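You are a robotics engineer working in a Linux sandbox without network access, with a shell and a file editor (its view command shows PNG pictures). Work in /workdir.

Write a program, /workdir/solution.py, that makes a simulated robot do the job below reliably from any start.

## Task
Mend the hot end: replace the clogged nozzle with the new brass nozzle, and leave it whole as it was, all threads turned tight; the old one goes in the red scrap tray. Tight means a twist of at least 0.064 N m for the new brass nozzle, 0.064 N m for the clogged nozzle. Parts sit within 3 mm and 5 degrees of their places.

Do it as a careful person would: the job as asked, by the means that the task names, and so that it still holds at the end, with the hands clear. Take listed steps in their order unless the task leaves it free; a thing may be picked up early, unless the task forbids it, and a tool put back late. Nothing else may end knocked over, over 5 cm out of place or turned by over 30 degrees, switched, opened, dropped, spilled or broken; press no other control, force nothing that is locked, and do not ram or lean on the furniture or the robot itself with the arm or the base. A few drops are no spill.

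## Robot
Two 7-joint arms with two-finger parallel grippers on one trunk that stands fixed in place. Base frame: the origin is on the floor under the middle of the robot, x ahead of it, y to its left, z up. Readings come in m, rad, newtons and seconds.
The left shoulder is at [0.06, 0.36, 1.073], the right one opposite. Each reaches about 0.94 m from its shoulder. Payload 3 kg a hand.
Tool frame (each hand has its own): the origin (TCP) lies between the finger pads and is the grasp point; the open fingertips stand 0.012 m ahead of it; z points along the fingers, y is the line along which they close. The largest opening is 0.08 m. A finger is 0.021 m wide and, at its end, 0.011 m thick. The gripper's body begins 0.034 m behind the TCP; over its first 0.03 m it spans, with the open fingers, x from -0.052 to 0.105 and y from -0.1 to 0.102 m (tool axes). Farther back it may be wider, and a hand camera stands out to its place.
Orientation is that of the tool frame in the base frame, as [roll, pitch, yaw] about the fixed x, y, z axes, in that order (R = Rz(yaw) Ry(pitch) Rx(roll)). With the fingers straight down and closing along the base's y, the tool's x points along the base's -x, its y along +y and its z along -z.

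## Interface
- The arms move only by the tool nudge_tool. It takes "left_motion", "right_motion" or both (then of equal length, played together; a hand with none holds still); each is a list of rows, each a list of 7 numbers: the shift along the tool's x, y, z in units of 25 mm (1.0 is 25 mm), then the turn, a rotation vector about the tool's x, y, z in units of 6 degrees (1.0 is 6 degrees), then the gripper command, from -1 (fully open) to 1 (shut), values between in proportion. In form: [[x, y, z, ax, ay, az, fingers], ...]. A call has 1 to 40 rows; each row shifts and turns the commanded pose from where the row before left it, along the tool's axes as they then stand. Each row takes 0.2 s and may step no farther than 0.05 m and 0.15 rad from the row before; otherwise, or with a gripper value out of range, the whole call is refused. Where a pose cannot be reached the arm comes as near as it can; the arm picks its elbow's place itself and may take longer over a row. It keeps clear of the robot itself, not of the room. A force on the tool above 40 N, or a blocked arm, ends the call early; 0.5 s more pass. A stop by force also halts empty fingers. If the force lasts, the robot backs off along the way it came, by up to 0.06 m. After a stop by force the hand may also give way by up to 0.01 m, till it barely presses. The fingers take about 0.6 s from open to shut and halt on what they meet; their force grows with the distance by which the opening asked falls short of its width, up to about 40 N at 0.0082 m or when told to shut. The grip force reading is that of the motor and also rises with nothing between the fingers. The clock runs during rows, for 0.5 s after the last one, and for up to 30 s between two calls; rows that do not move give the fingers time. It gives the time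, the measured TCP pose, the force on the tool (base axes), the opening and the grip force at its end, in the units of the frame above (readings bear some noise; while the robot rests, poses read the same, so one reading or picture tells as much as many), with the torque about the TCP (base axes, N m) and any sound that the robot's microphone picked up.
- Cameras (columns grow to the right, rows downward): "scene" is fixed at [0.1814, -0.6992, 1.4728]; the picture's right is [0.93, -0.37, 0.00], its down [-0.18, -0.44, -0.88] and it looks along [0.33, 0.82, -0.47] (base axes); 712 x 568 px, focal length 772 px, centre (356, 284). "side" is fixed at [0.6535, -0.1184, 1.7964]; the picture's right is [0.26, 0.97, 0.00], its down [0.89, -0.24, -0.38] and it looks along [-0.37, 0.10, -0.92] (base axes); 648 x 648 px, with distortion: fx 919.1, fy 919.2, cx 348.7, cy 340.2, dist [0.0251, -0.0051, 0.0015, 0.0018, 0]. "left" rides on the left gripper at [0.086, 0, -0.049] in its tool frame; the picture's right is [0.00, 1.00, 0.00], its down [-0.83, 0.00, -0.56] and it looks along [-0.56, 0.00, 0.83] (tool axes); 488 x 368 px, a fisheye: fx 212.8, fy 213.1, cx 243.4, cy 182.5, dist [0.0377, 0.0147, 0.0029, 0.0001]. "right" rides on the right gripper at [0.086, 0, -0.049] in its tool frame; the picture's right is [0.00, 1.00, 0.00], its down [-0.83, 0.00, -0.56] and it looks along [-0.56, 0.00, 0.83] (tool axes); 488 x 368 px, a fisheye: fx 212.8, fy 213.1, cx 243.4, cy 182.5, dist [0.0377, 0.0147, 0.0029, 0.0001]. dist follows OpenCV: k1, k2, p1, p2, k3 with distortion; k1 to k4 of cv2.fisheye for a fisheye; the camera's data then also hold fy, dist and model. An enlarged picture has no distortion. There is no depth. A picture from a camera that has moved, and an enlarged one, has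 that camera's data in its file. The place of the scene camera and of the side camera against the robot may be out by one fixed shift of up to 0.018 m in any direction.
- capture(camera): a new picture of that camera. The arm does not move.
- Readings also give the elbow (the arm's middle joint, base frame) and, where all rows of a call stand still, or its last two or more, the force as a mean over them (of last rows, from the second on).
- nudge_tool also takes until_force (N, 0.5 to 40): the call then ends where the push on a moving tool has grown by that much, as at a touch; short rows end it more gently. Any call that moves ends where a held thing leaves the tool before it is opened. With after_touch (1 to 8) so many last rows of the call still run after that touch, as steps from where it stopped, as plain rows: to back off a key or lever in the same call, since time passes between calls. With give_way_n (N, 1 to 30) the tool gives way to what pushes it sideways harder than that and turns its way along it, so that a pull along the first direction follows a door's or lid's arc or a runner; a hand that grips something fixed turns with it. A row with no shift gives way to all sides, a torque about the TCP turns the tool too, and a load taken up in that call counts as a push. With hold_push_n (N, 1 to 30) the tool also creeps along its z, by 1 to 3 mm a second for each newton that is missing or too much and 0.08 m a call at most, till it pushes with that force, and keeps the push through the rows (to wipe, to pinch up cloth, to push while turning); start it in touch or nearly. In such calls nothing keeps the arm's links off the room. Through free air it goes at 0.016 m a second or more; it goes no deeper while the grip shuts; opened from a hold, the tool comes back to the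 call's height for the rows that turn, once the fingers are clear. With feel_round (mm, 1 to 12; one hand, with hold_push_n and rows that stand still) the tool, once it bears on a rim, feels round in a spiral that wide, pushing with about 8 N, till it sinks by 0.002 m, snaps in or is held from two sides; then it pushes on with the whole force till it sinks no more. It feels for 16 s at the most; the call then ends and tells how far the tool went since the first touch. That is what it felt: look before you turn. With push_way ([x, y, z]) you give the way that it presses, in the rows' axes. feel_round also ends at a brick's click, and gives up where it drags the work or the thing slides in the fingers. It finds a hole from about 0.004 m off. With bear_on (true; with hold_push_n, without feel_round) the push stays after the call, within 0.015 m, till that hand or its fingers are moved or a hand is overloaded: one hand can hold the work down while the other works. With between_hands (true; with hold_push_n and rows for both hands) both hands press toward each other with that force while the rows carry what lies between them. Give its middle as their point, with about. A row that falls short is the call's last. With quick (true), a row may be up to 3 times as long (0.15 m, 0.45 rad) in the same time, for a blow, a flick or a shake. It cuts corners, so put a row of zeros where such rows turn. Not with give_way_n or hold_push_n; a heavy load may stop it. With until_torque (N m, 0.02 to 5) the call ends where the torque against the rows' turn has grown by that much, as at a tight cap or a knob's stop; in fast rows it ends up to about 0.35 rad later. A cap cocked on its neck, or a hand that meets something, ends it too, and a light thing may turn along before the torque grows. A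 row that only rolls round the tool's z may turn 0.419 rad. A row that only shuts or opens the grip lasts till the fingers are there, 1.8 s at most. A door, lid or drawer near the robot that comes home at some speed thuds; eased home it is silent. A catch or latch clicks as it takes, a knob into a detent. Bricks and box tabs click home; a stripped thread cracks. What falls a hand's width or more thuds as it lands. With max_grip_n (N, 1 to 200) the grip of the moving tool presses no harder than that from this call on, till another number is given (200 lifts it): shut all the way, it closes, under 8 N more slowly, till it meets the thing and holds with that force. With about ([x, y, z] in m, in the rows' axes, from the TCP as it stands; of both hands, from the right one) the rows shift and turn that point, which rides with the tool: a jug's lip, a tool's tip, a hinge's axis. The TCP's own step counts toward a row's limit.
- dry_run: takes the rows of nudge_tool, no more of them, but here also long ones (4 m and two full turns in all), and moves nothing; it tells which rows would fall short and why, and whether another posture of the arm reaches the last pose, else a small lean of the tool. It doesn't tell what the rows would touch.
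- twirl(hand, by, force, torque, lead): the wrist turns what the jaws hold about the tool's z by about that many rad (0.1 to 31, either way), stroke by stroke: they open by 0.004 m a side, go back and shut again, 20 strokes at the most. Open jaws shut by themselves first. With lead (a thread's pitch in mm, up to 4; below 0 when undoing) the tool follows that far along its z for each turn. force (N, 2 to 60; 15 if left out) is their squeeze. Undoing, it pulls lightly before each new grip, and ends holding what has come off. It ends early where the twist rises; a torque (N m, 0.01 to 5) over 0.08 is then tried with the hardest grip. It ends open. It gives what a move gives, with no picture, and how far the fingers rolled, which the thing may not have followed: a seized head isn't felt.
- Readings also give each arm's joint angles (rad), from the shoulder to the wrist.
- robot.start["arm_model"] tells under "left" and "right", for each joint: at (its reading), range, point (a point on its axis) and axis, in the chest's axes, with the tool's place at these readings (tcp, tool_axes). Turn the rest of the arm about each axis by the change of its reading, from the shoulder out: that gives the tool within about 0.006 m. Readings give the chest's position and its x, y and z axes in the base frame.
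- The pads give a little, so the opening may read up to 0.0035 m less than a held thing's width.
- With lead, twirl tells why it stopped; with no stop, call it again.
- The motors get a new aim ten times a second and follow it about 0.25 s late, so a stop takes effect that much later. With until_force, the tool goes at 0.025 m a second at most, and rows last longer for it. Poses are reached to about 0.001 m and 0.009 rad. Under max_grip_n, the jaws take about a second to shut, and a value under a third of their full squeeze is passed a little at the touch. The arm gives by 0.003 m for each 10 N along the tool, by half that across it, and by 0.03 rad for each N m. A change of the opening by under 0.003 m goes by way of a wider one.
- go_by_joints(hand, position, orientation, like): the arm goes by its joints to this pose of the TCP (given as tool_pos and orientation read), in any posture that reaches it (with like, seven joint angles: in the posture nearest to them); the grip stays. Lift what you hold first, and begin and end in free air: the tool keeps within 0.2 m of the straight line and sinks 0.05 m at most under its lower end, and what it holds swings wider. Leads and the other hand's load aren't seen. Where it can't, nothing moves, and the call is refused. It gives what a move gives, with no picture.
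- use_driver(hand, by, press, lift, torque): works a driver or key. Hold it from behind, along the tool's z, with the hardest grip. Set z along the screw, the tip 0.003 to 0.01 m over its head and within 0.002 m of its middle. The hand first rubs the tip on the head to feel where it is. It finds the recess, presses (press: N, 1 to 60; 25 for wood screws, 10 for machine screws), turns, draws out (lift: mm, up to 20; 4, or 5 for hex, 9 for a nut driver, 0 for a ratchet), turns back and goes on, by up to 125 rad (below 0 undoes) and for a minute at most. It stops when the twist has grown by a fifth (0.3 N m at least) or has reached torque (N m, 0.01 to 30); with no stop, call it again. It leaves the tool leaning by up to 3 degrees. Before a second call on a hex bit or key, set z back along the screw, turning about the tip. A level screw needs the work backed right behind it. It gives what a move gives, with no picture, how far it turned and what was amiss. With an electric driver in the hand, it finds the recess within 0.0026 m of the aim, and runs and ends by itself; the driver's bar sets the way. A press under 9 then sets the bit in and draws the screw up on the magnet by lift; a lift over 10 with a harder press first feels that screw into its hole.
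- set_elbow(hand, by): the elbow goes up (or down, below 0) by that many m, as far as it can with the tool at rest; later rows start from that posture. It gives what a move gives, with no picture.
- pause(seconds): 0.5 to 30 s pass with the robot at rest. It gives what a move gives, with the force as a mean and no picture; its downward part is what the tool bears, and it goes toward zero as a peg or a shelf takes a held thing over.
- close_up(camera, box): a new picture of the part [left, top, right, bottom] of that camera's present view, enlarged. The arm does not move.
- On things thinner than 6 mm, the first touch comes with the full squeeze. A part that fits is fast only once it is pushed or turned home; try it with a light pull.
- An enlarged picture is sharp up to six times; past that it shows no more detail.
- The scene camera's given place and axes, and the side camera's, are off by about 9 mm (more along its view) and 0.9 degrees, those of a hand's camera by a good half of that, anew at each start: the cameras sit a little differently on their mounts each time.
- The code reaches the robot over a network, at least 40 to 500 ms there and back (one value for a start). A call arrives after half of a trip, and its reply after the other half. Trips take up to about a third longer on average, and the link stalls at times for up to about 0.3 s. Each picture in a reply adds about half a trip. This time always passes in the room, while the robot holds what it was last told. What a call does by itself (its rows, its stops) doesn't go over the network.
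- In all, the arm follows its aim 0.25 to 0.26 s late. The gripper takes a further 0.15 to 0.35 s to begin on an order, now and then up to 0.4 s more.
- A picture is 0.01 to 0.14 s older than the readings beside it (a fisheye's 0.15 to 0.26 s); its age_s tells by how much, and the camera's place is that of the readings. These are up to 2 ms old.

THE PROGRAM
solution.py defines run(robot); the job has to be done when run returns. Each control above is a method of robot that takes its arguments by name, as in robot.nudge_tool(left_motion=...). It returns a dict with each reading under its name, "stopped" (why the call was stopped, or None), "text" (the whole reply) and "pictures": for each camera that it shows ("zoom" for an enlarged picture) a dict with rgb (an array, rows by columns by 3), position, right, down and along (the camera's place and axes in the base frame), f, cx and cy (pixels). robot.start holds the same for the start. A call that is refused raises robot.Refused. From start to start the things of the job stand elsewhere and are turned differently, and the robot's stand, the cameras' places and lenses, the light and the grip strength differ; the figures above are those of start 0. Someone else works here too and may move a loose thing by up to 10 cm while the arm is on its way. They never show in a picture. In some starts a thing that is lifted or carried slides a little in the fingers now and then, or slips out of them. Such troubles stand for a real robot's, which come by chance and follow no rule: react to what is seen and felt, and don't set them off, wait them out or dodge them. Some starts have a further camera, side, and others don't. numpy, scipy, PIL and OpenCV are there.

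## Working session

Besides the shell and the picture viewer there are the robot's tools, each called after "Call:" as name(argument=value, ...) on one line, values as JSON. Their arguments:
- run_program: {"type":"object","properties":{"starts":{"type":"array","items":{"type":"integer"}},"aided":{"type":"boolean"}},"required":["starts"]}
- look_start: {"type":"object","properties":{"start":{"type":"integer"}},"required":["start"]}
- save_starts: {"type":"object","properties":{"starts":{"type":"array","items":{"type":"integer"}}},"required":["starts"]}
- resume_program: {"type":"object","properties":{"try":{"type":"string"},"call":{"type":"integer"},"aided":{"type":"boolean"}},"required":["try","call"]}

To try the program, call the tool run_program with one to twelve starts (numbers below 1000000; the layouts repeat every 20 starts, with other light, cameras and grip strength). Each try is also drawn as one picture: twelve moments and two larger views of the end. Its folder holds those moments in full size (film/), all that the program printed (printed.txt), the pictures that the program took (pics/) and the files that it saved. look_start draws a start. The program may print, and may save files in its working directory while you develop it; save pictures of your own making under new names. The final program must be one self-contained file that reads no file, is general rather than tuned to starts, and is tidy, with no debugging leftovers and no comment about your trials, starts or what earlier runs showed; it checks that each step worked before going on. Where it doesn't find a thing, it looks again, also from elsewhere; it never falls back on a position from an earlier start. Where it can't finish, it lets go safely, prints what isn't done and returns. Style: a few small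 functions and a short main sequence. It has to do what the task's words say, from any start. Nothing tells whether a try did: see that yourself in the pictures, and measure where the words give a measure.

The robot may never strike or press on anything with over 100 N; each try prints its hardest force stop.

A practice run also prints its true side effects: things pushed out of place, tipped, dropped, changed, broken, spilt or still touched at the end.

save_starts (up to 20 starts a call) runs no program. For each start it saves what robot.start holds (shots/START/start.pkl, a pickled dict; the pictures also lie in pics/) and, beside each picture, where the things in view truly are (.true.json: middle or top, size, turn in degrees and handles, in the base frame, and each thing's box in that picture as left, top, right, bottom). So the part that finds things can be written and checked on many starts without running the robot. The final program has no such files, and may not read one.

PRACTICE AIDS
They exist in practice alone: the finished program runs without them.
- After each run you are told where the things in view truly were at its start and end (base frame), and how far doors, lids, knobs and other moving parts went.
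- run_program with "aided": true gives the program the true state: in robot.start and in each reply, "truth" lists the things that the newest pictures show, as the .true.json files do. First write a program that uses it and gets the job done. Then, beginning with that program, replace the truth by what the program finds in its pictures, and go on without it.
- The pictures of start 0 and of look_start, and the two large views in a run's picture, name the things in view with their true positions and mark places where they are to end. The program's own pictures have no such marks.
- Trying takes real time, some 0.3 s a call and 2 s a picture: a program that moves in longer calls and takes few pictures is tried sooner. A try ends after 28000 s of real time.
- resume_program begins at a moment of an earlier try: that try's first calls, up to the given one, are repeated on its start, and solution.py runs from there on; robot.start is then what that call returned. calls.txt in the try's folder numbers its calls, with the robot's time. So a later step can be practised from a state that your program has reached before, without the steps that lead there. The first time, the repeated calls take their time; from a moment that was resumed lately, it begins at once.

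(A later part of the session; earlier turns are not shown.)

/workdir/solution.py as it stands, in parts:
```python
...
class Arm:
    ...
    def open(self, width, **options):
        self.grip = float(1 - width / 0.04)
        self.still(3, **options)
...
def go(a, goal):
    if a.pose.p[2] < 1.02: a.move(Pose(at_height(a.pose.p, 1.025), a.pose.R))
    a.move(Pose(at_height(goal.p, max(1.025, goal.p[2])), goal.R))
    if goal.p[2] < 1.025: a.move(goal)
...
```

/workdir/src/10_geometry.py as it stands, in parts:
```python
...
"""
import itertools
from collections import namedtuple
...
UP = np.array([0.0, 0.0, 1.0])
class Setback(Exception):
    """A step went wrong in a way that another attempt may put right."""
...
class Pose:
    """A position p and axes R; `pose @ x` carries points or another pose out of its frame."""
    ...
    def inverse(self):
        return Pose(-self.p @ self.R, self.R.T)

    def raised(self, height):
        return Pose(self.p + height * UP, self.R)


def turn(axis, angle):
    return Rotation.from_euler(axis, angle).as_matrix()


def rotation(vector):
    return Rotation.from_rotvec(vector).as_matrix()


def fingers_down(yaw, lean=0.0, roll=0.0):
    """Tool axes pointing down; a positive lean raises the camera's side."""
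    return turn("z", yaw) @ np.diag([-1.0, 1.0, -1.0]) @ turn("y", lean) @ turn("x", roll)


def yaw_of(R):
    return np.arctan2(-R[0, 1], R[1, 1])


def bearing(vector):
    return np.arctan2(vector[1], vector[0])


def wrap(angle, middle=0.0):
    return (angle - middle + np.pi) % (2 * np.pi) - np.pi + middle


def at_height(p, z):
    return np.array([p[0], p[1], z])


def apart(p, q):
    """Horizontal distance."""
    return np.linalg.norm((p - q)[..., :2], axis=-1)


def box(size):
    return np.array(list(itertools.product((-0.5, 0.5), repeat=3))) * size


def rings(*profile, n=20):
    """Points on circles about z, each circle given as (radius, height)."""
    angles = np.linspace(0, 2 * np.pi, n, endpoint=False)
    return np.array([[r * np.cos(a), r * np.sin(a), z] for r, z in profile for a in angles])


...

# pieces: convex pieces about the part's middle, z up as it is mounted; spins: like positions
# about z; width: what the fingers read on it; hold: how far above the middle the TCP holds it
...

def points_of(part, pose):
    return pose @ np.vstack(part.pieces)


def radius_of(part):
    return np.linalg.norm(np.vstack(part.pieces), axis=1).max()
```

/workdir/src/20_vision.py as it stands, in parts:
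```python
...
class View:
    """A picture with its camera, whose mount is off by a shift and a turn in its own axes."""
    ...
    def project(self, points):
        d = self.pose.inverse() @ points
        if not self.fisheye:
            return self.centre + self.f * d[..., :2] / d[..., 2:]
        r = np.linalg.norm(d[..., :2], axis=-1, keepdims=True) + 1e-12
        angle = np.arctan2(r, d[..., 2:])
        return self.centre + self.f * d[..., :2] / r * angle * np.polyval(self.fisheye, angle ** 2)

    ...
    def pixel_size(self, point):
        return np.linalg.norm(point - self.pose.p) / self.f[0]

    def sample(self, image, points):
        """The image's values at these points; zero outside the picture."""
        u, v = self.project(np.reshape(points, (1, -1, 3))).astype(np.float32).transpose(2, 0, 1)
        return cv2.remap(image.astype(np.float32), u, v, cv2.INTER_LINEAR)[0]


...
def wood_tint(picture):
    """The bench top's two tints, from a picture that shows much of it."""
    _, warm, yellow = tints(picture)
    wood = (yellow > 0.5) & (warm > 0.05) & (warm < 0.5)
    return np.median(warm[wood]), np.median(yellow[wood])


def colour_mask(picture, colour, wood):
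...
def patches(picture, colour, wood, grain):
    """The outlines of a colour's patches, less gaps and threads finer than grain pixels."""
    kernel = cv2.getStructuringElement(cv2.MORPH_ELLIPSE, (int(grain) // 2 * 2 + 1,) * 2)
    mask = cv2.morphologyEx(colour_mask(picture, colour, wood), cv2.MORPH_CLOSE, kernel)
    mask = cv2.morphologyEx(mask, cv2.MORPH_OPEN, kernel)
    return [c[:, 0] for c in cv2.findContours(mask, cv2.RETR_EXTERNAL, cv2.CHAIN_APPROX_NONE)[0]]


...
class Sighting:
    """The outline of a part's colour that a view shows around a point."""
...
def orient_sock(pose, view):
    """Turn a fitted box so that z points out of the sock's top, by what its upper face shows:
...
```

```bash
cd /workdir; sed -i '/DBG.append/d' src/20_vision.py; python3 - <<'E'
s=open('src/10_geometry.py').read()
a=s.index('# pieces: convex'); b=s.index('def points_of')
s=s[:a]+'''# pieces: convex pieces about the part's middle, z up as it is mounted; spins: how many like
# positions it has about z; width: between the fingers; sure: the least match that counts as seen
Part = namedtuple("Part", "name colour pieces spins width sure")

NOZZLE_SHAPE = [rings((0.002, -0.0135), (0.0028, -0.0123), (0.0028, -0.0049)),
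                rings((0.0069, -0.0049), (0.0069, 0.0061)),
                rings((0.0036, 0.0061), (0.0036, 0.0094), (0.0005, 0.0137))]
NEW = Part("new brass nozzle", "brass", NOZZLE_SHAPE, 24, 0.014, 0.45)
OLD = Part("clogged nozzle", "soot", NOZZLE_SHAPE, 24, 0.014, 0.3)
SOCK = Part("silicone sock", "blue", [box([0.0256, 0.0256, 0.0236])], 4, 0.026, 0.45)
TRAY = Part("scrap tray", "red", [box([0.098, 0.078, 0.022])], 2, 0.08, 0.35)

# the hot end, in heights above the middle of its seated sock
BENCH_TOP, BLOCK_TOP, CLEAR = -0.072, -0.001, 0.028
NOZZLE_TIGHT, NOZZLE_LOOSE = 0.0035, 0.0075
BLOCK_AND_SINK = grid([-0.0105, -0.0105, BENCH_TOP], [0.0105, 0.0105, BLOCK_TOP], 0.006)
PITCH_MM, TIGHT_NM = 1.0, 0.13


'''+s[b:]
s=s.replace('''def rings(''','''def grid(low, high, step):
    """Points that fill a box, about step apart."""
    ticks = [np.linspace(a, b, int(np.ceil((b - a) / step)) + 1) for a, b in zip(low, high)]
    return np.array(list(itertools.product(*ticks)))


def rings(''')
open('src/10_geometry.py','w').write(s)
E
cat > src/30_arm.py <<'E'
# ---------------------------------------------------------------- the arm

CAMERA = Pose([0.086, 0, -0.049], np.array([[0, 1, 0], [-0.8266, 0, -0.5628], [-0.5628, 0, 0.8266]]).T)


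@functools.lru_cache
def hand_boxes(opening):
    """The hand as (low corner, high corner) boxes in the tool frame: fingers, body, wrist."""
    boxes = [([-0.052, -0.1, -0.075], [0.105, 0.102, -0.034]), ([-0.06, -0.06, -0.25], [0.06, 0.06, -0.075])]
    for thick, back, front in ((0.012, 0.002, 0.012), (0.018, -0.012, 0.002), (0.03, -0.034, -0.012)):
        boxes += [([-0.0105, opening / 2, back], [0.0105, opening / 2 + thick, front]),
                  ([-0.0105, -opening / 2 - thick, back], [0.0105, -opening / 2, front])]
    return np.array(boxes)


@functools.lru_cache
def hand_points(opening):
    return np.vstack([grid(low, high, max(0.006, min(high - low) / 2)) for low, high in hand_boxes(opening)])


def hand_gap(tool, opening, points):
    """The least distance between the hand at this tool pose and the points."""
    local, boxes = (tool.inverse() @ points)[:, None], hand_boxes(opening)
    return np.linalg.norm(local - np.clip(local, boxes[:, 0], boxes[:, 1]), axis=-1).min()


class Arm:
    """One arm with its fingers and camera. held is the part in the fingers and hold its pose there."""

    def __init__(self, robot, hand):
        self.robot, self.hand, self.reading = robot, hand, robot.start
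        self.side = 1 if hand == "left" else -1
        self.shoulder = np.array(robot.start["chest position"]) + [0.06, 0.36 * self.side, 0]
        self.grip, self.held, self.hold = -1.0, None, None
        self.mount = np.zeros(6)
        self.lens = robot.start["pictures"][hand]

    @property
    def pose(self):
        angles = self.reading[self.hand + "_orientation"]
        return Pose(self.reading[self.hand + "_tool_pos"], turn("xyz", angles))

    @property
    def width(self):
        return self.reading[self.hand + "_gripper_width"]

    def easy_yaw(self, p):
        """The yaw at p that has the wrist in the middle of its range."""
        return bearing(p - self.shoulder) - 0.65 * self.side

    def yaw(self):
        """The present yaw, counted on past half a turn where the wrist has gone that far."""
        pose = self.pose
        wrist = self.side * (self.reading[self.hand + "_joint angles"][6] + np.pi / 4)
        return wrap(yaw_of(pose.R), self.easy_yaw(pose.p) + (wrist if pose.R[2, 2] < -0.95 else 0))

    def rows(self, goal, stride=1.0):
        """Rows along the straight line to goal, turning the way that the wrist allows."""
        start, first, last = self.pose, self.yaw(), wrap(yaw_of(goal.R), self.easy_yaw(goal.p))
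        tilt = turn("z", -first) @ start.R
        bend = Rotation.from_matrix(tilt.T @ turn("z", -last) @ goal.R).as_rotvec()
        shift, angle = goal.p - start.p, abs(last - first) + np.linalg.norm(bend)
        n = int(max(np.linalg.norm(shift) / 0.035, angle / 0.13) / stride) + 1
        axes = [turn("z", first + (last - first) * t) @ tilt @ rotation(bend * t) for t in np.linspace(0, 1, n + 1)]
        return [[*(shift @ a / n / 0.025).tolist(),
                 *(Rotation.from_matrix(a.T @ b).as_rotvec() / np.radians(6)).tolist(), self.grip]
                for a, b in zip(axes, axes[1:])]

    def rest(self, n):
        return [[0, 0, 0, 0, 0, 0, self.grip]] * n

    def reaches(self, goal):
        return "fall short" not in self.robot.dry_run(**{self.hand + "_motion": self.rows(goal, 2)})["text"]

    def play(self, rows, **options):
        """Play rows and return why they stopped, if they did."""
        for i in range(0, len(rows), 40):
            self.reading = self.robot.nudge_tool(**{self.hand + "_motion": rows[i:i + 40]}, **options)
            stopped = self.reading["stopped"] or ""
            if self.held and self.width < 0.003:
                part, self.held = self.held, None
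                raise Setback(f"the {part.name} slipped out of the fingers")
            if stopped and not options:
                raise Setback(stopped)
        return stopped

    def move(self, goal, stride=1.0):
        self.play(self.rows(goal, stride) + self.rest(2))

    def touch(self, goal):
        """Go gently toward goal and tell whether something was touched on the way."""
        return bool(self.play(self.rows(goal, 0.3), until_force=3))

    def settle(self, goal):
        """Correct the small error that the joints' friction leaves."""
        for _ in range(4):
            if apart(self.pose.p, goal.p) < 0.0006 and abs(self.pose.p[2] - goal.p[2]) < 0.001:
                return
            self.move(goal)

    def fingers(self, opening, force=200):
        self.grip, self.held = float(1 - opening / 0.04), None
        self.play(self.rest(3), max_grip_n=force)

    def twirl(self, by, **options):
        """Turn the nozzle between the fingers along its thread; return why that stopped, if it did."""
        self.reading = self.robot.twirl(hand=self.hand, by=by, force=25, lead=float(np.sign(by) * PITCH_MM), **options)
        self.grip = 1.0 if self.width < 0.016 else float(1 - self.width / 0.04)
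        return self.reading["stopped"] or ""

    def look(self):
        return View(self.robot.capture(camera=self.hand)["pictures"][self.hand], self.mount)

    def look_at(self, point, radius):
        """An enlarged view of the ball with this radius around point."""
        camera = self.pose @ CAMERA
        aim = View(dict(self.lens, position=camera.p, **dict(zip(("right", "down", "along"), camera.R.T))), self.mount)
        half = int(np.clip(radius / aim.pixel_size(point), 30, 150))
        u, v = np.clip(aim.project(point), half, aim.size - half).astype(int).tolist()
        reply = self.robot.close_up(camera=self.hand, box=[u - half, v - half, u + half, v + half])
        return View(reply["pictures"]["zoom"], self.mount)

    def park(self):
        self.move(Pose(at_height(self.pose.p, self.shoulder[2] + 0.23), self.pose.R))
        self.move(Pose(self.shoulder + [0.36, 0.1 * self.side, 0.23], fingers_down(0)))


E
sed -i 's/^import itertools$/import functools\nimport itertools/' src/10_geometry.py
cat > src/40_job.py <<'E'
# ---------------------------------------------------------------- finding and handling parts

# where to look from in a search: shifts along x and y, and the tool's yaw
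STATIONS = [(0, 0, 0), (-0.06, 0.14, 0.6), (-0.06, -0.14, -0.6), (0.12, -0.12, 0.6), (0.12, 0.12, -0.6)]
# views that calibrate the camera: yaw from the easy one, lean, roll, the sock's place in the tool frame
CALIBRATION_VIEWS = [(0, 0, 0, (0, 0, 0.1)), (-1.1, 0, 0, (0.05, 0.06, 0.06)), (-2.2, 0, 0.3, (0, 0, 0.055)),
                     (-1.1, 0, 0, (0.05, -0.06, 0.06)), (0, 0.4, 0, (0, 0, 0.06)), (1.1, 0, -0.3, (0, 0, 0.055)),
                     (2.2, 0, 0, (0.04, 0, 0.055)), (1.1, 0, 0, (-0.03, 0.05, 0.08)), (0, 0, 0, (0, 0, 0.05))]


def lean_to_mount(tool, pose):
    """The lean at which a part held like this stands upright."""
    axis = pose.R[:, 2] @ tool
    return np.arctan2(axis[0], -axis[2])


def mountable(lean):
    return np.radians(-42) < lean < np.radians(94)


def grasps(part, pose):
    """Tool poses at which the fingers pinch the part's sides, clear of what it rests on."""
    axis, foot = pose.R[:, 2], points_of(part, pose)[:, 2].min()
    if abs(axis[2]) > 0.9:
        yaws = yaw_of(pose.R) + np.arange(part.spins) * 2 * np.pi / part.spins
    else:
        yaws = bearing(axis) + np.array([0, np.pi])
    for yaw, lean in itertools.product(yaws, np.radians(np.arange(-30, 41, 10))):
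        R = fingers_down(yaw, lean)
        tip_reach = [0.012 * abs(np.cos(a)) + 0.0105 * abs(np.sin(a)) for a in (lean_to_mount(R, pose), lean)]
        p = pose.p + (axis if mountable(lean_to_mount(R, pose)) else UP) * (tip_reach[0] - 0.0055)
        yield Pose(at_height(p, max(p[2], foot + tip_reach[1] + 0.0015)), R)


class Bench:
    """What is known of the work place, and the ways of finding and moving things in it."""

    def __init__(self, arm):
        self.arm, self.wood, self.wides, self.setbacks = arm, None, [], 0
        self.seat = Pose(arm.shoulder * [0, 0, 1] + [0.42, 0, -0.1])  # the seated sock, once it is found
        self.places, self.blocked, self.spare = {}, [], None

    @property
    def table(self):
        return self.seat.p[2] + BENCH_TOP

    def travel(self, goal):
        """Go to goal by way of a height at which hand and load clear the hot end."""
        arm, start = self.arm, self.arm.pose
        points = np.vstack([hand_points(0.04)] + ([points_of(arm.held, arm.hold)] if arm.held else []))
        height = self.seat.p[2] + CLEAR - min((points @ R[2]).min() for R in (start.R, goal.R))
        if start.p[2] < height - 0.003:
            arm.move(Pose(at_height(start.p, height), start.R), 0.5)
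        arm.move(Pose(at_height(goal.p, max(height, goal.p[2])), goal.R))
        if goal.p[2] < height:
            arm.move(goal)

    def overlook(self, point, yaw=0.0):
        self.travel(Pose(at_height(point, self.table + 0.25), fingers_down(yaw)))
        self.wides = [self.arm.look()]
        self.wood = self.wood or wood_tint(self.wides[0].picture)
        return self.wides[0]

    def sight(self, part, point):
        return Sighting(self.arm.look_at(point, 1.3 * radius_of(part) + 0.008), part, point, self.wood)

    def candidates(self, part, view):
        """Places near the hot end where a wide view shows a patch of the part's colour and size."""
        for patch in patches(view.picture, part.colour, self.wood, 3):
            point = view.point(patch.mean(axis=0), self.seat.p[2] + 0.005)
            if part is TRAY or apart(point, self.seat.p) > 0.02:
                point = view.point(patch.mean(axis=0), self.table + 0.012)
            size = cv2.contourArea(patch) * (view.pixel_size(point) / radius_of(part)) ** 2
            if 0.15 < size < 4.5 and apart(point, self.seat.p) < 0.4:
                yield point

    def spot(self, part, rise=0.004):
        """Search for the part, beginning where it last was, and return its rough pose."""
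        near = self.places.get(part.name, self.seat.p)
        for i, (dx, dy, yaw) in enumerate(STATIONS):
            view = self.overlook((self.seat.p if i else near) + [dx, dy, 0], yaw)
            for point in sorted(self.candidates(part, view), key=lambda p: apart(p, near))[:4]:
                with contextlib.suppress(Setback):
                    pose, match = fit_resting([self.sight(part, point)], point, rise)
                    if match > part.sure:
                        self.places[part.name] = pose.p
                        return pose
        raise Setback(f"the {part.name} is nowhere to be seen")

    def locate(self, part):
        """The part's pose, from two close views on the side away from the hot end."""
        point, sightings = self.spot(part).p, []
        easy = self.arm.easy_yaw(point)
        yaw = easy + np.clip(wrap(bearing(self.seat.p - point) - easy + np.sin(2 * self.setbacks)), -1.9, 1.9)
        for view_yaw in sorted((yaw - 0.7, yaw + 0.7), key=lambda y: abs(y - self.arm.yaw())):
            self.travel(Pose(at_height(point, self.seat.p[2] + CLEAR + 0.013), fingers_down(view_yaw)))
            sightings.append(self.sight(part, point))
            self.wides.append(self.arm.look())
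        pose, match = fit_resting(sightings, point, 0.01)
        if part is SOCK:
            pose, match = fit_pose(sightings, orient_sock(pose, sightings[0].view), [0.003] * 3 + [0.01, 0.01, 0.1])
        if match < part.sure:
            raise Setback(f"two views of the {part.name} disagree")
        self.places[part.name] = pose.p
        return pose

    def free_spot(self):
        """A place of bare bench, a hand's breadth from the hot end."""
        view, ticks = self.overlook(self.seat.p), np.arange(-40, 41) * 0.005
        points = np.stack([*np.meshgrid(ticks, ticks), np.full((81, 81), BENCH_TOP)], axis=-1) + self.seat.p
        bare = view.sample(colour_mask(view.picture, "wood", self.wood), points).reshape(81, 81) > 0.5
        room = 0.005 * cv2.distanceTransform(bare.astype(np.uint8), cv2.DIST_L2, 5)
        merit = (np.minimum(room, 0.06) - 0.3 * np.abs(apart(points, self.seat.p) - 0.115)
                 - np.maximum(np.abs(apart(points, self.arm.shoulder) - 0.53) - 0.14, 0))
        self.spare = points.reshape(-1, 3)[merit.argmax()]
        return self.spare

    def choose(self, part, tools, dislike=lambda tool: 0.0):
        """Of these tool poses, the one in reach that leaves the hand the most room."""
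        arm, opening, yaw = self.arm, part.width + 0.012, self.arm.yaw()
        free = [(v, colour_mask(v.picture, "wood", self.wood) | colour_mask(v.picture, part.colour, self.wood))
                for v in self.wides]

        def cost(tool):
            post = BLOCK_AND_SINK
            if apart(tool.p, self.seat.p) > 0.025:
                post = np.vstack([post, points_of(NEW, Pose(NOZZLE_LOOSE * UP))])
            gap, points = hand_gap(tool, opening, self.seat @ post), tool @ hand_points(opening + 0.004)
            if gap < 0.001 or points[:, 2].min() < self.table:
                return np.inf
            low = np.vstack([points[points[:, 2] < self.table + 0.033], tool.p])
            doubtful = np.sum(1 - np.max([view.sample(mask, low) for view, mask in free], axis=0))
            easy = arm.easy_yaw(tool.p)
            swing = wrap(yaw_of(tool.R), easy)
            failed = sum(np.linalg.norm(tool.p - b.p) < 0.01 and np.abs(tool.R - b.R).max() < 0.3 for b in self.blocked)
            return (dislike(tool) + 0.2 * np.sqrt(doubtful) + 0.01 / gap + 5 * failed
                    + 0.1 * abs(swing - yaw) + 0.05 * (swing - easy) ** 2)

        ranked = sorted(((cost(tool), tool) for tool in tools), key=lambda pair: pair[0])
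        for value, tool in ranked[:30]:
            if value < np.inf and arm.reaches(tool):
                return tool
        raise Setback(f"the hand finds no room around the {part.name}")

    def recheck(self, part, pose):
        """The part's pose as seen from here, provided that nobody has moved it."""
        seen, match = fit_pose([self.sight(part, pose.p)], pose, [0.003, 0.003, 0.0002, 0, 0, 0.05])
        if apart(seen.p, pose.p) > 0.004 or match < 0.6 * part.sure:
            raise Setback(f"the {part.name} has moved")
        return seen

    def grab(self, part, pose):
        """Take the part into the fingers, if possible so that it can be mounted as it is held."""
        def dislike(tool):
            lean, needed = np.arccos(np.clip(-tool.R[2, 2], -1, 1)), lean_to_mount(tool.R, pose)
            if part is OLD:
                return 4 * lean ** 2
            return 4 * lean ** 2 + (1.5 * abs(needed) if mountable(needed) else 10 + 3 * tool.R[2, 0])

        arm = self.arm
        tool = self.choose(part, grasps(part, pose), dislike)
        arm.fingers(part.width + 0.012)
        self.travel(tool.raised(0.03))
        tool = Pose(tool.p + self.recheck(part, pose).p - pose.p, tool.R)
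        if arm.touch(tool):
            self.blocked.append(tool)
            raise Setback(f"something is in the way of the {part.name}")
        arm.settle(tool)
        pose = self.recheck(part, pose)
        arm.fingers(0, force=30)
        if abs(arm.width - part.width + 0.001) > 0.003:
            self.blocked.append(tool)
            arm.fingers(part.width + 0.012)
            raise Setback(f"the fingers missed the {part.name}")
        self.take(part, pose)

    def take(self, part, pose):
        """Note how the part sits in the shut fingers, which centre it and square it to their pads."""
        tool = self.arm.pose
        self.arm.held = part
        self.arm.hold = Pose((tool.inverse() @ pose.p) * [1, 0, 1], fingers_down(0, lean_to_mount(tool.R, pose)).T)

    def measure_hold(self):
        """See how far the held part has slid down and tipped in the fingers."""
        arm, tool = self.arm, self.arm.pose
        pose, level = tool @ arm.hold, turn("z", yaw_of(tool.R))
        tipping = 0.01 + 0.05 * abs(tool.R[2, 0])
        pose = fit_pose([self.sight(arm.held, pose.p)], pose, [0.0003, 0, 0.003, 0, tipping, 0], level)[0]
        arm.hold = tool.inverse() @ pose

    def set_down(self, place, lean):
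        """Lower the held part onto place till it is felt to rest there, and let go."""
        arm, part = self.arm, self.arm.held

        def over_place(R):
            load = points_of(part, Pose(np.zeros(3), R) @ arm.hold)
            lowest = min(load[:, 2].min(), (hand_points(0.04) @ R[2]).min() - 0.001)
            return Pose(place - at_height(R @ arm.hold.p, lowest), R)

        tool = self.choose(part, [over_place(fingers_down(yaw, lean)) for yaw in np.arange(24) * np.pi / 12])
        self.travel(tool.raised(0.016))
        if not arm.touch(tool.raised(-0.008)):
            raise Setback(f"nothing bears the {part.name} there")
        self.places[part.name] = arm.pose @ arm.hold.p
        arm.fingers(part.width + 0.012)
        self.travel(arm.pose.raised(0.1))

    def mount(self, height, push):
        """Feel the held part onto the hot end till its middle is at this height, and let go."""
        arm, part = self.arm, self.arm.held
        homes = [self.seat @ Pose(height * UP, turn("z", k * 2 * np.pi / part.spins)) for k in range(part.spins)]
        home = self.choose(part, [home @ arm.hold.inverse() for home in homes]) @ arm.hold
        start = self.seat.p[2] + BLOCK_TOP + 0.003 - points_of(part, home)[:, 2].min()
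        for offset in (0, 0.0006, -0.0006, 0.0012, -0.0012):
            self.travel((home @ arm.hold.inverse()).raised(0.036))
            self.measure_hold()
            tool = home @ Pose([offset, 0, 0]) @ arm.hold.inverse()
            if not arm.touch(tool.raised(start)):
                arm.settle(tool.raised(start))
                arm.play(arm.rest(5), hold_push_n=push, feel_round=2, push_way=(-arm.pose.R[2]).tolist())
                if (arm.pose @ arm.hold.p)[2] < home.p[2] + 0.0025:
                    arm.fingers(part.width + 0.012)
                    self.places[part.name] = home.p
                    return
        raise Setback(f"the {part.name} does not go into its place")

    def on_hot_end(self, pose):
        return apart(pose.p, self.seat.p) < 0.003 and pose.R[2, 2] > 0.98 and pose.p[2] > self.seat.p[2] - 0.005

    def fetch(self, part, pose):
        """Get the part into the fingers for mounting; one that lies badly is first laid better."""
        spot = self.free_spot() if pose.R[2, 2] < 0.9 else None
        self.grab(part, pose)
        if not mountable(lean_to_mount(np.eye(3), self.arm.hold)):
            self.lay_better(spot)
            raise Setback(f"the {part.name} had to be turned first")

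    def lay_better(self, spot):
        arm = self.arm
        needed = lean_to_mount(np.eye(3), arm.hold)
        level = wrap(needed - np.pi / 2) if needed > 0 or abs(needed) > 2.3 else needed + np.pi / 2
        self.set_down(spot, np.clip(level, np.radians(-20), np.radians(50)))


# ---------------------------------------------------------------- the steps

def find_hot_end(bench):
    """Find the sock and the new nozzle, and take the arm that has both in easier reach."""
    bench.seat = bench.spot(SOCK, rise=0.05)
    places = np.array([bench.seat.p, bench.spot(NEW).p, bench.spot(TRAY).p])
    other = Arm(bench.arm.robot, "right" if bench.arm.hand == "left" else "left")
    other.reading = bench.arm.reading
    if min((bench.arm, other), key=lambda arm: np.abs(apart(places, arm.shoulder) - 0.53).max()) is other:
        bench.arm.park()
        bench.arm, bench.wood = other, None


def calibrate_camera(bench):
    arm, sightings = bench.arm, []
    bench.seat = bench.spot(SOCK, rise=0.02)
    for yaw, lean, roll, place in CALIBRATION_VIEWS:
        R = fingers_down(arm.easy_yaw(bench.seat.p) + yaw, lean, roll)
        arm.move(Pose(bench.seat.p - R @ place, R))
        sightings.append(bench.sight(SOCK, bench.seat.p))
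    seat, mount = calibrate(sightings, Pose(bench.seat.p, turn("z", yaw_of(bench.seat.R))))
    for sighting in sightings:
        sighting.view = View(sighting.view.picture, mount)
    if np.median([sighting.match(seat) for sighting in sightings]) < 0.7:
        raise Setback("the views of the hot end disagree")
    bench.seat, arm.mount, bench.places[SOCK.name] = seat, mount, seat.p


def take_sock_off(bench):
    if not bench.arm.held:
        pose = bench.locate(SOCK) if bench.setbacks else bench.seat
        if apart(pose.p, bench.seat.p) > 0.025:
            return
        bench.free_spot()
        bench.grab(SOCK, pose)
    bench.set_down(bench.spare, 0.0)


def unscrew(bench, part=OLD):
    """Turn a nozzle out of the block and keep it in the fingers."""
    arm = bench.arm
    tool = Pose(bench.seat.p + (NOZZLE_TIGHT + 0.0105) * UP, fingers_down(arm.easy_yaw(bench.seat.p)))
    arm.fingers(0.03)
    bench.travel(tool.raised(0.02))
    if arm.touch(tool):
        raise Setback(f"something is in the way of the {part.name}")
    for _ in range(6):
        arm.settle(Pose(at_height(tool.p, max(arm.pose.p[2], tool.p[2])), arm.pose.R))
        if "come off" in arm.twirl(-31) and 0.01 < arm.width < 0.016:
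            return bench.take(part, Pose(at_height(tool.p, arm.pose.p[2] - 0.01)))
    raise Setback(f"the {part.name} does not come off its thread")


def in_tray(point, tray):
    return bool(np.all(np.abs(tray.inverse() @ point)[:2] < [0.043, 0.033]))


def scrap_old_nozzle(bench):
    arm = bench.arm
    if not arm.held:
        tray, pose = bench.spot(TRAY), bench.locate(OLD)
        if in_tray(pose.p, tray):
            return
        bench.grab(OLD, pose)
    lean = np.arcsin(arm.pose.R[2, 0])
    bench.set_down(at_height(bench.places[TRAY.name], bench.table + 0.004), lean)
    if not in_tray(bench.places[OLD.name], bench.spot(TRAY)):
        raise Setback("the tray has moved")


def nozzle_height(bench):
    """How far the new nozzle stands above the height at which it is tight."""
    tight = bench.seat.raised(NOZZLE_TIGHT)
    seen, match = fit_pose([bench.sight(NEW, tight.p)], tight.raised(0.002), [0.0003, 0.0003, 0.004, 0, 0, 0])
    if match < 0.2:
        raise Setback("the new nozzle is not in the block")
    return seen.p[2] - tight.p[2]


def screw_in_new_nozzle(bench):
    arm = bench.arm
    if not arm.held:
        pose = bench.locate(NEW)
        if not bench.on_hot_end(pose):
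            bench.fetch(NEW, pose)
    if arm.held:
        bench.mount(NOZZLE_LOOSE, push=5)
    tight = Pose(bench.seat.p + (NOZZLE_TIGHT + 0.0105) * UP, fingers_down(arm.easy_yaw(bench.seat.p)))
    arm.fingers(0.03)
    bench.travel(tight.raised(0.025))
    height = nozzle_height(bench)
    for _ in range(6):
        arm.settle(Pose(tight.p + max(height, 0) * UP, arm.pose.R))
        stopped = arm.twirl(31, torque=TIGHT_NM)
        arm.fingers(0.03)
        height = nozzle_height(bench)
        if "torque asked for" in stopped:
            if height < 0.002:
                return
            unscrew(bench, NEW)
            raise Setback("the new nozzle jammed before it was home")
    raise Setback("the new nozzle does not come tight")


def put_sock_back(bench):
    arm = bench.arm
    if not arm.held:
        pose = bench.locate(SOCK)
        if bench.on_hot_end(pose) and pose.p[2] < bench.seat.p[2] + 0.0015:
            return
        bench.fetch(SOCK, pose)
    bench.mount(0.0, push=8)
    bench.travel(Pose(bench.seat.p + 0.045 * UP, fingers_down(arm.easy_yaw(bench.seat.p))))
    pose, match = fit_pose([bench.sight(SOCK, bench.seat.p)], bench.seat, [0.0003, 0.0003, 0.003, 0, 0, 0.05])
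    if match < SOCK.sure or pose.p[2] > bench.seat.p[2] + 0.0015:
        raise Setback("the sock is not home")


def persist(bench, step):
    """Try a step again after each setback, within reason; tell whether it was done."""
    for bench.setbacks in range(7):
        held = bench.arm.held
        try:
            step(bench)
            return True
        except Setback as setback:
            print(f"Setback: {setback}")
    return False


def withdraw(bench):
    """Put down what is still held, and take the hand well away from the work."""
    if bench.arm.held:
        persist(bench, lambda b: b.arm.held and b.set_down(b.spare, np.arcsin(b.arm.pose.R[2, 0])))
    persist(bench, lambda b: b.travel(Pose(at_height(b.arm.pose.p, b.table + 0.3), fingers_down(0))))


def run(robot):
    Arm(robot, "right").park()
    bench = Bench(Arm(robot, "left"))
    steps = [("find the hot end", find_hot_end), ("measure its place", calibrate_camera),
             ("take the sock off", take_sock_off), ("unscrew the clogged nozzle", unscrew),
             ("put it in the scrap tray", scrap_old_nozzle), ("screw the new nozzle in tight", screw_in_new_nozzle),
             ("put the sock back", put_sock_back)]
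    while steps and persist(bench, steps[0][1]):
        steps.pop(0)
    withdraw(bench)
    print("Not done: " + "; ".join(name for name, _ in steps) if steps else "The hot end is mended.")
E
sed -i 's/^import functools$/import contextlib\nimport functools/' src/10_geometry.py
cat > dev/wrap.py <<'E'


# ======== development wrapper (not part of the final program)
import re, sys, time, json, traceback
np.set_printoptions(suppress=True, precision=4, linewidth=200)
TR, STATE = {}, {'n': 0, 't': 0, 'arm': None, 'events': []}
_print = print
def print(*a):
    _print(*a); 
    if a and isinstance(a[0], str) and a[0].startswith(('Setback', 'Not done', 'The hot')): STATE['events'].append(f"{STATE['n']}:{a[0][:70]}")
class Spy:
    def __init__(s, robot): s.r = robot; s.start = robot.start; s.note(robot.start)
    def note(s, r):
        for t in r.get('truth', []): TR[t['name']] = t
    def __getattr__(s, name):
        def call(**kw):
            r = getattr(s.r, name)(**kw); STATE['n'] += 1; s.note(r)
            if 'time' in r:
                hand = kw.get('hand') or ('left' if 'left_motion' in kw else 'right')
                ks = ('time:', 'left_', 'right_', 'left joints', 'right joints', 'chest', 'taken', 'stops so far')
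                ex = re.sub('; the commanded pose.*', '', ' | '.join(l for l in r['text'].split('\n') if not l.startswith(ks)))
                R = turn('xyz', r[hand+'_orientation']); p = np.array(r[hand+'_tool_pos']); arm = STATE['arm']; h = ''
                if arm and arm.held and arm.held.name in TR:
                    t = TR[arm.held.name]; h = f" hold {(arm.hold.p*1000).round(1)} true {((np.array(t['centre'])-p)@R*1000).round(1)} tilt {t['tilt']}"
                o = {k: v for k, v in kw.items() if 'motion' not in k and k not in ('hand', 'push_way')}
                _print(f"{STATE['n']:3d} {r['time']:6.1f} {name[:5]} {p} yaw {np.degrees(yaw_of(R)):.0f} lean {np.degrees(np.arctan2(R[2,0],-R[2,2])):.0f} w {r[hand+'_gripper_width']} {o or ''}{h} {ex[:260]}")
            elif name == 'dry_run' and 'short' in r['text']: _print(f"{STATE['n']:3d} dry", re.sub(r'row [\d, ]+\(', '(', r['text'])[:140])
            return r
        return call
def _pose_text(pose, part):
    t = TR.get(part.name if part is not TRAY else 'red scrap tray'); a = pose.R[:, 2]
    s = f"{pose.p} tilt {np.degrees(np.arccos(np.clip(a[2],-1,1))):.0f} head {np.degrees(bearing(a)):.0f} yaw {np.degrees(yaw_of(pose.R)):.1f}"
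    return s + (f" err {((pose.p-t['centre'])*1000).round(1)} (true tilt {t['tilt']} yaw {t['yaw']})" if t else '')
_fr, _fp, _ai, _cal = fit_resting, fit_pose, Arm.play, calibrate
def fit_resting(ss, point, rise):
    global fit_pose
    keep, fit_pose = fit_pose, _fp
    try: r = _fr(ss, point, rise)
    finally: fit_pose = keep
    _print(f"      [{STATE['n']}] rest{len(ss)} {ss[0].part.name} q {r[1]:.2f}", _pose_text(r[0], ss[0].part)); return r
def fit_pose(ss, *a):
    r = _fp(ss, *a); _print(f"      [{STATE['n']}] fit {ss[0].part.name} q {r[1]:.2f}", _pose_text(r[0], ss[0].part)); return r
def calibrate(ss, g):
    r = _cal(ss, g); _print('      cal', _pose_text(r[0], SOCK), (r[1]*1000).round(1)); return r
def _play(self, *a, **k):
    STATE['arm'] = self; return _ai(self, *a, **k)
Arm.play = _play
_run = run
def run(robot):
    try: _run(Spy(robot))
    except Exception: _print(traceback.format_exc()); STATE['events'].append('CRASH ' + traceback.format_exc()[-300:])
    _print(' ' * 1500); _print('EVENTS', ' ; '.join(STATE['events']))
E
cat > dev/build.sh <<'E'
#!/bin/sh
cd /workdir; cat src/*.py > solution.py
for f in "$@"; do cat dev/$f.py >> solution.py; done
python3 -m py_compile solution.py && wc -l solution.py
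E
chmod +x dev/build.sh; dev/build.sh wrap; python3 -c "
import pickle; s=pickle.load(open('shots/0/start.pkl','rb')); print(list(s.keys()))"
```

```text
878 solution.py
['stopped', 'text', 'time', 'left_tool_pos', 'left_orientation', 'left_ft_force', 'left_wrist_torque', 'left_gripper_width', 'left_gripper_force', 'left_joint angles', 'left_elbow', 'right_tool_pos', 'right_orientation', 'right_ft_force', 'right_wrist_torque', 'right_gripper_width', 'right_gripper_force', 'right_joint angles', 'right_elbow', 'chest position', 'chest axes', 'pictures', 'arm_model']
```

Call:
run_program(starts=[0], aided=true)

```text
start 0: the program ran to its end; ended at 454 s after 150 calls; force stops 0; side effects: none; picture: runs/019_start0/film.png
truly, at the start (base frame, m): new brass nozzle middle [0.41, -0.084, 0.913], turned -115.0 degrees; silicone sock middle [0.485, 0.01, 0.972], turned -90.0 degrees; clogged nozzle middle [0.485, 0.01, 0.976], turned -90.0 degrees; scrap top [0.485, -0.14, 0.904], turned -90.0 degrees; nozzle holder middle [0.475, 0.145, 0.907], turned -90.0 degrees; red scrap tray middle [0.485, -0.14, 0.911], turned -90.0 degrees; sanding block middle [0.685, 0.215, 0.914], turned -18.0 degrees; printed box cover middle [0.69, 0.09, 0.907], turned -99.0 degrees
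truly, at the end (base frame, m): new brass nozzle middle [0.485, 0.01, 0.976], turned -115.0 degrees; silicone sock middle [0.485, 0.01, 0.972], turned -1.0 degrees; clogged nozzle middle [0.495, -0.144, 0.917], turned 98.0 degrees; scrap top [0.486, -0.139, 0.904], turned -90.0 degrees; nozzle holder middle [0.475, 0.145, 0.907], turned -90.0 degrees; red scrap tray middle [0.486, -0.139, 0.911], turned -90.0 degrees; printed box cover middle [0.69, 0.09, 0.907], turned -99.0 degrees; sanding block middle [0.685, 0.215, 0.914], turned -18.0 degrees; peeled brim middle [0.785, 0.076, 0.9], turned 40.0 degrees
843 0.0094 0.9911] yaw 90 lean -0 w 0.0256 {'until_force': 3} hold [-1.2  0.   6.9] true [-0.6  0.3  5.1] tilt 0 
144  437.1 nudge [0.4854 0.0094 0.9928] yaw 90 lean 1 w 0.0256  hold [-1.2  0.   6.9] true [-0.7 -0.6  5.8] tilt 0 
145  446.4 nudge [0.4848 0.0091 0.9775] yaw 89 lean 0 w 0.0256 {'hold_push_n': 8, 'feel_round': 2} hold [-1.2  0.   6.9] true [-0.9 -0.2  5.5] tilt 0 the right tool went since the first touch: [-0.0008, -0.0001, -0.011] | stopped in row 5 (right hand): it sank and bears again, or is held from two sides
146  448.0 nudge [0.4848 0.0091 0.9775] yaw 89 lean 0 w 0.0375 {'max_grip_n': 200} 
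147  449.5 nudge [0.4844 0.0091 1.0112] yaw 89 lean 0 w 0.0375  
148  450.9 nudge [0.486  0.0103 1.0167] yaw 78 lean -0 w 0.0375  
      [149] fit silicone sock q 0.96 [0.4852 0.0106 0.9711] tilt 0 head 0 yaw -1.2 err [ 0.2  0.6 -0.9] (true tilt 0 yaw -1.0)
150  454.4 nudge [0.4854 0.0111 1.1997] yaw -0 lean -0 w 0.0375  
The hot end is mended.
                                                                                                                                                                                                                                                                                                                                                                                                                                                                                                                                                                                                                                                                                                                                                                                                                                                                                                                                                                                                                                                                                                                                                                                                                                                                                                                                                                                                                                                                                                                                                            
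EVENTS 150:The hot end is mended.
```

```bash
cd /workdir; ls; ls src dev runs; wc -l src/*; cat dev/build.sh; cat dev/wrap.py
```

```text
__pycache__
dev
m.png
m_scene0.png
m_scene1.png
pics
runs
shots
solution.py
src
start0
dev:
a1.py
base.py
base2.py
build.sh
cal.pkl
core0.py
data.py
lib.py
mont.py
p1.py
p10.py
p11.py
p12.py
p13.py
p2.py
p3.py
p4.py
p5.py
p6.py
p7.py
p8.py
p9.py
t1.py
t2.py
t3.py
t4.py
t5.py
t6.py
t7.py
t8.py
v1.py
wrap.py

runs:
002_start0
003_start0
004_start0
005_start0
006_start0
007_start0
008_start0
009_start0
010_start0
011_start1
011_start19
011_start2
011_start3
012_start1
012_start19
012_start2
012_start3
013_start1
014_start1
015_start0
016_start1
016_start10
016_start11
016_start12
016_start13
016_start2
016_start4
016_start5
016_start6
016_start7
016_start8
016_start9
017_start0
017_start12
018_start0
018_start13
018_start16
018_start18
018_start5
018_start9
019_start0

src:
10_geometry.py
20_vision.py
30_arm.py
40_job.py
  121 src/10_geometry.py
  186 src/20_vision.py
  127 src/30_arm.py
  392 src/40_job.py
  826 total
#!/bin/sh
cd /workdir; cat src/*.py > solution.py
for f in "$@"; do cat dev/$f.py >> solution.py; done
python3 -m py_compile solution.py && wc -l solution.py


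# ======== development wrapper (not part of the final program)
import re, sys, time, json, traceback
np.set_printoptions(suppress=True, precision=4, linewidth=200)
TR, STATE = {}, {'n': 0, 't': 0, 'arm': None, 'events': []}
_print = print
def print(*a):
    _print(*a); 
    if a and isinstance(a[0], str) and a[0].startswith(('Setback', 'Not done', 'The hot')): STATE['events'].append(f"{STATE['n']}:{a[0][:70]}")
class Spy:
    def __init__(s, robot): s.r = robot; s.start = robot.start; s.note(robot.start)
    def note(s, r):
        for t in r.get('truth', []): TR[t['name']] = t
    def __getattr__(s, name):
        def call(**kw):
            r = getattr(s.r, name)(**kw); STATE['n'] += 1; s.note(r)
            if 'time' in r:
                hand = kw.get('hand') or ('left' if 'left_motion' in kw else 'right')
                ks = ('time:', 'left_', 'right_', 'left joints', 'right joints', 'chest', 'taken', 'stops so far')
                ex = re.sub('; the commanded pose.*', '', ' | '.join(l for l in r['text'].split('\n') if not l.startswith(ks)))
                R = turn('xyz', r[hand+'_orientation']); p = np.array(r[hand+'_tool_pos']); arm = STATE['arm']; h = ''
                if arm and arm.held and arm.held.name in TR:
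                    t = TR[arm.held.name]; h = f" hold {(arm.hold.p*1000).round(1)} true {((np.array(t['centre'])-p)@R*1000).round(1)} tilt {t['tilt']}"
                o = {k: v for k, v in kw.items() if 'motion' not in k and k not in ('hand', 'push_way')}
                _print(f"{STATE['n']:3d} {r['time']:6.1f} {name[:5]} {p} yaw {np.degrees(yaw_of(R)):.0f} lean {np.degrees(np.arctan2(R[2,0],-R[2,2])):.0f} w {r[hand+'_gripper_width']} {o or ''}{h} {ex[:260]}")
            elif name == 'dry_run' and 'short' in r['text']: _print(f"{STATE['n']:3d} dry", re.sub(r'row [\d, ]+\(', '(', r['text'])[:140])
            return r
        return call
def _pose_text(pose, part):
    t = TR.get(part.name if part is not TRAY else 'red scrap tray'); a = pose.R[:, 2]
    s = f"{pose.p} tilt {np.degrees(np.arccos(np.clip(a[2],-1,1))):.0f} head {np.degrees(bearing(a)):.0f} yaw {np.degrees(yaw_of(pose.R)):.1f}"
    return s + (f" err {((pose.p-t['centre'])*1000).round(1)} (true tilt {t['tilt']} yaw {t['yaw']})" if t else '')
_fr, _fp, _ai, _cal = fit_resting, fit_pose, Arm.play, calibrate
def fit_resting(ss, point, rise):
    global fit_pose
    keep, fit_pose = fit_pose, _fp
    try: r = _fr(ss, point, rise)
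    finally: fit_pose = keep
    _print(f"      [{STATE['n']}] rest{len(ss)} {ss[0].part.name} q {r[1]:.2f}", _pose_text(r[0], ss[0].part)); return r
def fit_pose(ss, *a):
    r = _fp(ss, *a); _print(f"      [{STATE['n']}] fit {ss[0].part.name} q {r[1]:.2f}", _pose_text(r[0], ss[0].part)); return r
def calibrate(ss, g):
    r = _cal(ss, g); _print('      cal', _pose_text(r[0], SOCK), (r[1]*1000).round(1)); return r
def _play(self, *a, **k):
    STATE['arm'] = self; return _ai(self, *a, **k)
Arm.play = _play
_run = run
def run(robot):
    try: _run(Spy(robot))
    except Exception: _print(traceback.format_exc()); STATE['events'].append('CRASH ' + traceback.format_exc()[-300:])
    _print(' ' * 1500); _print('EVENTS', ' ; '.join(STATE['events']))
```

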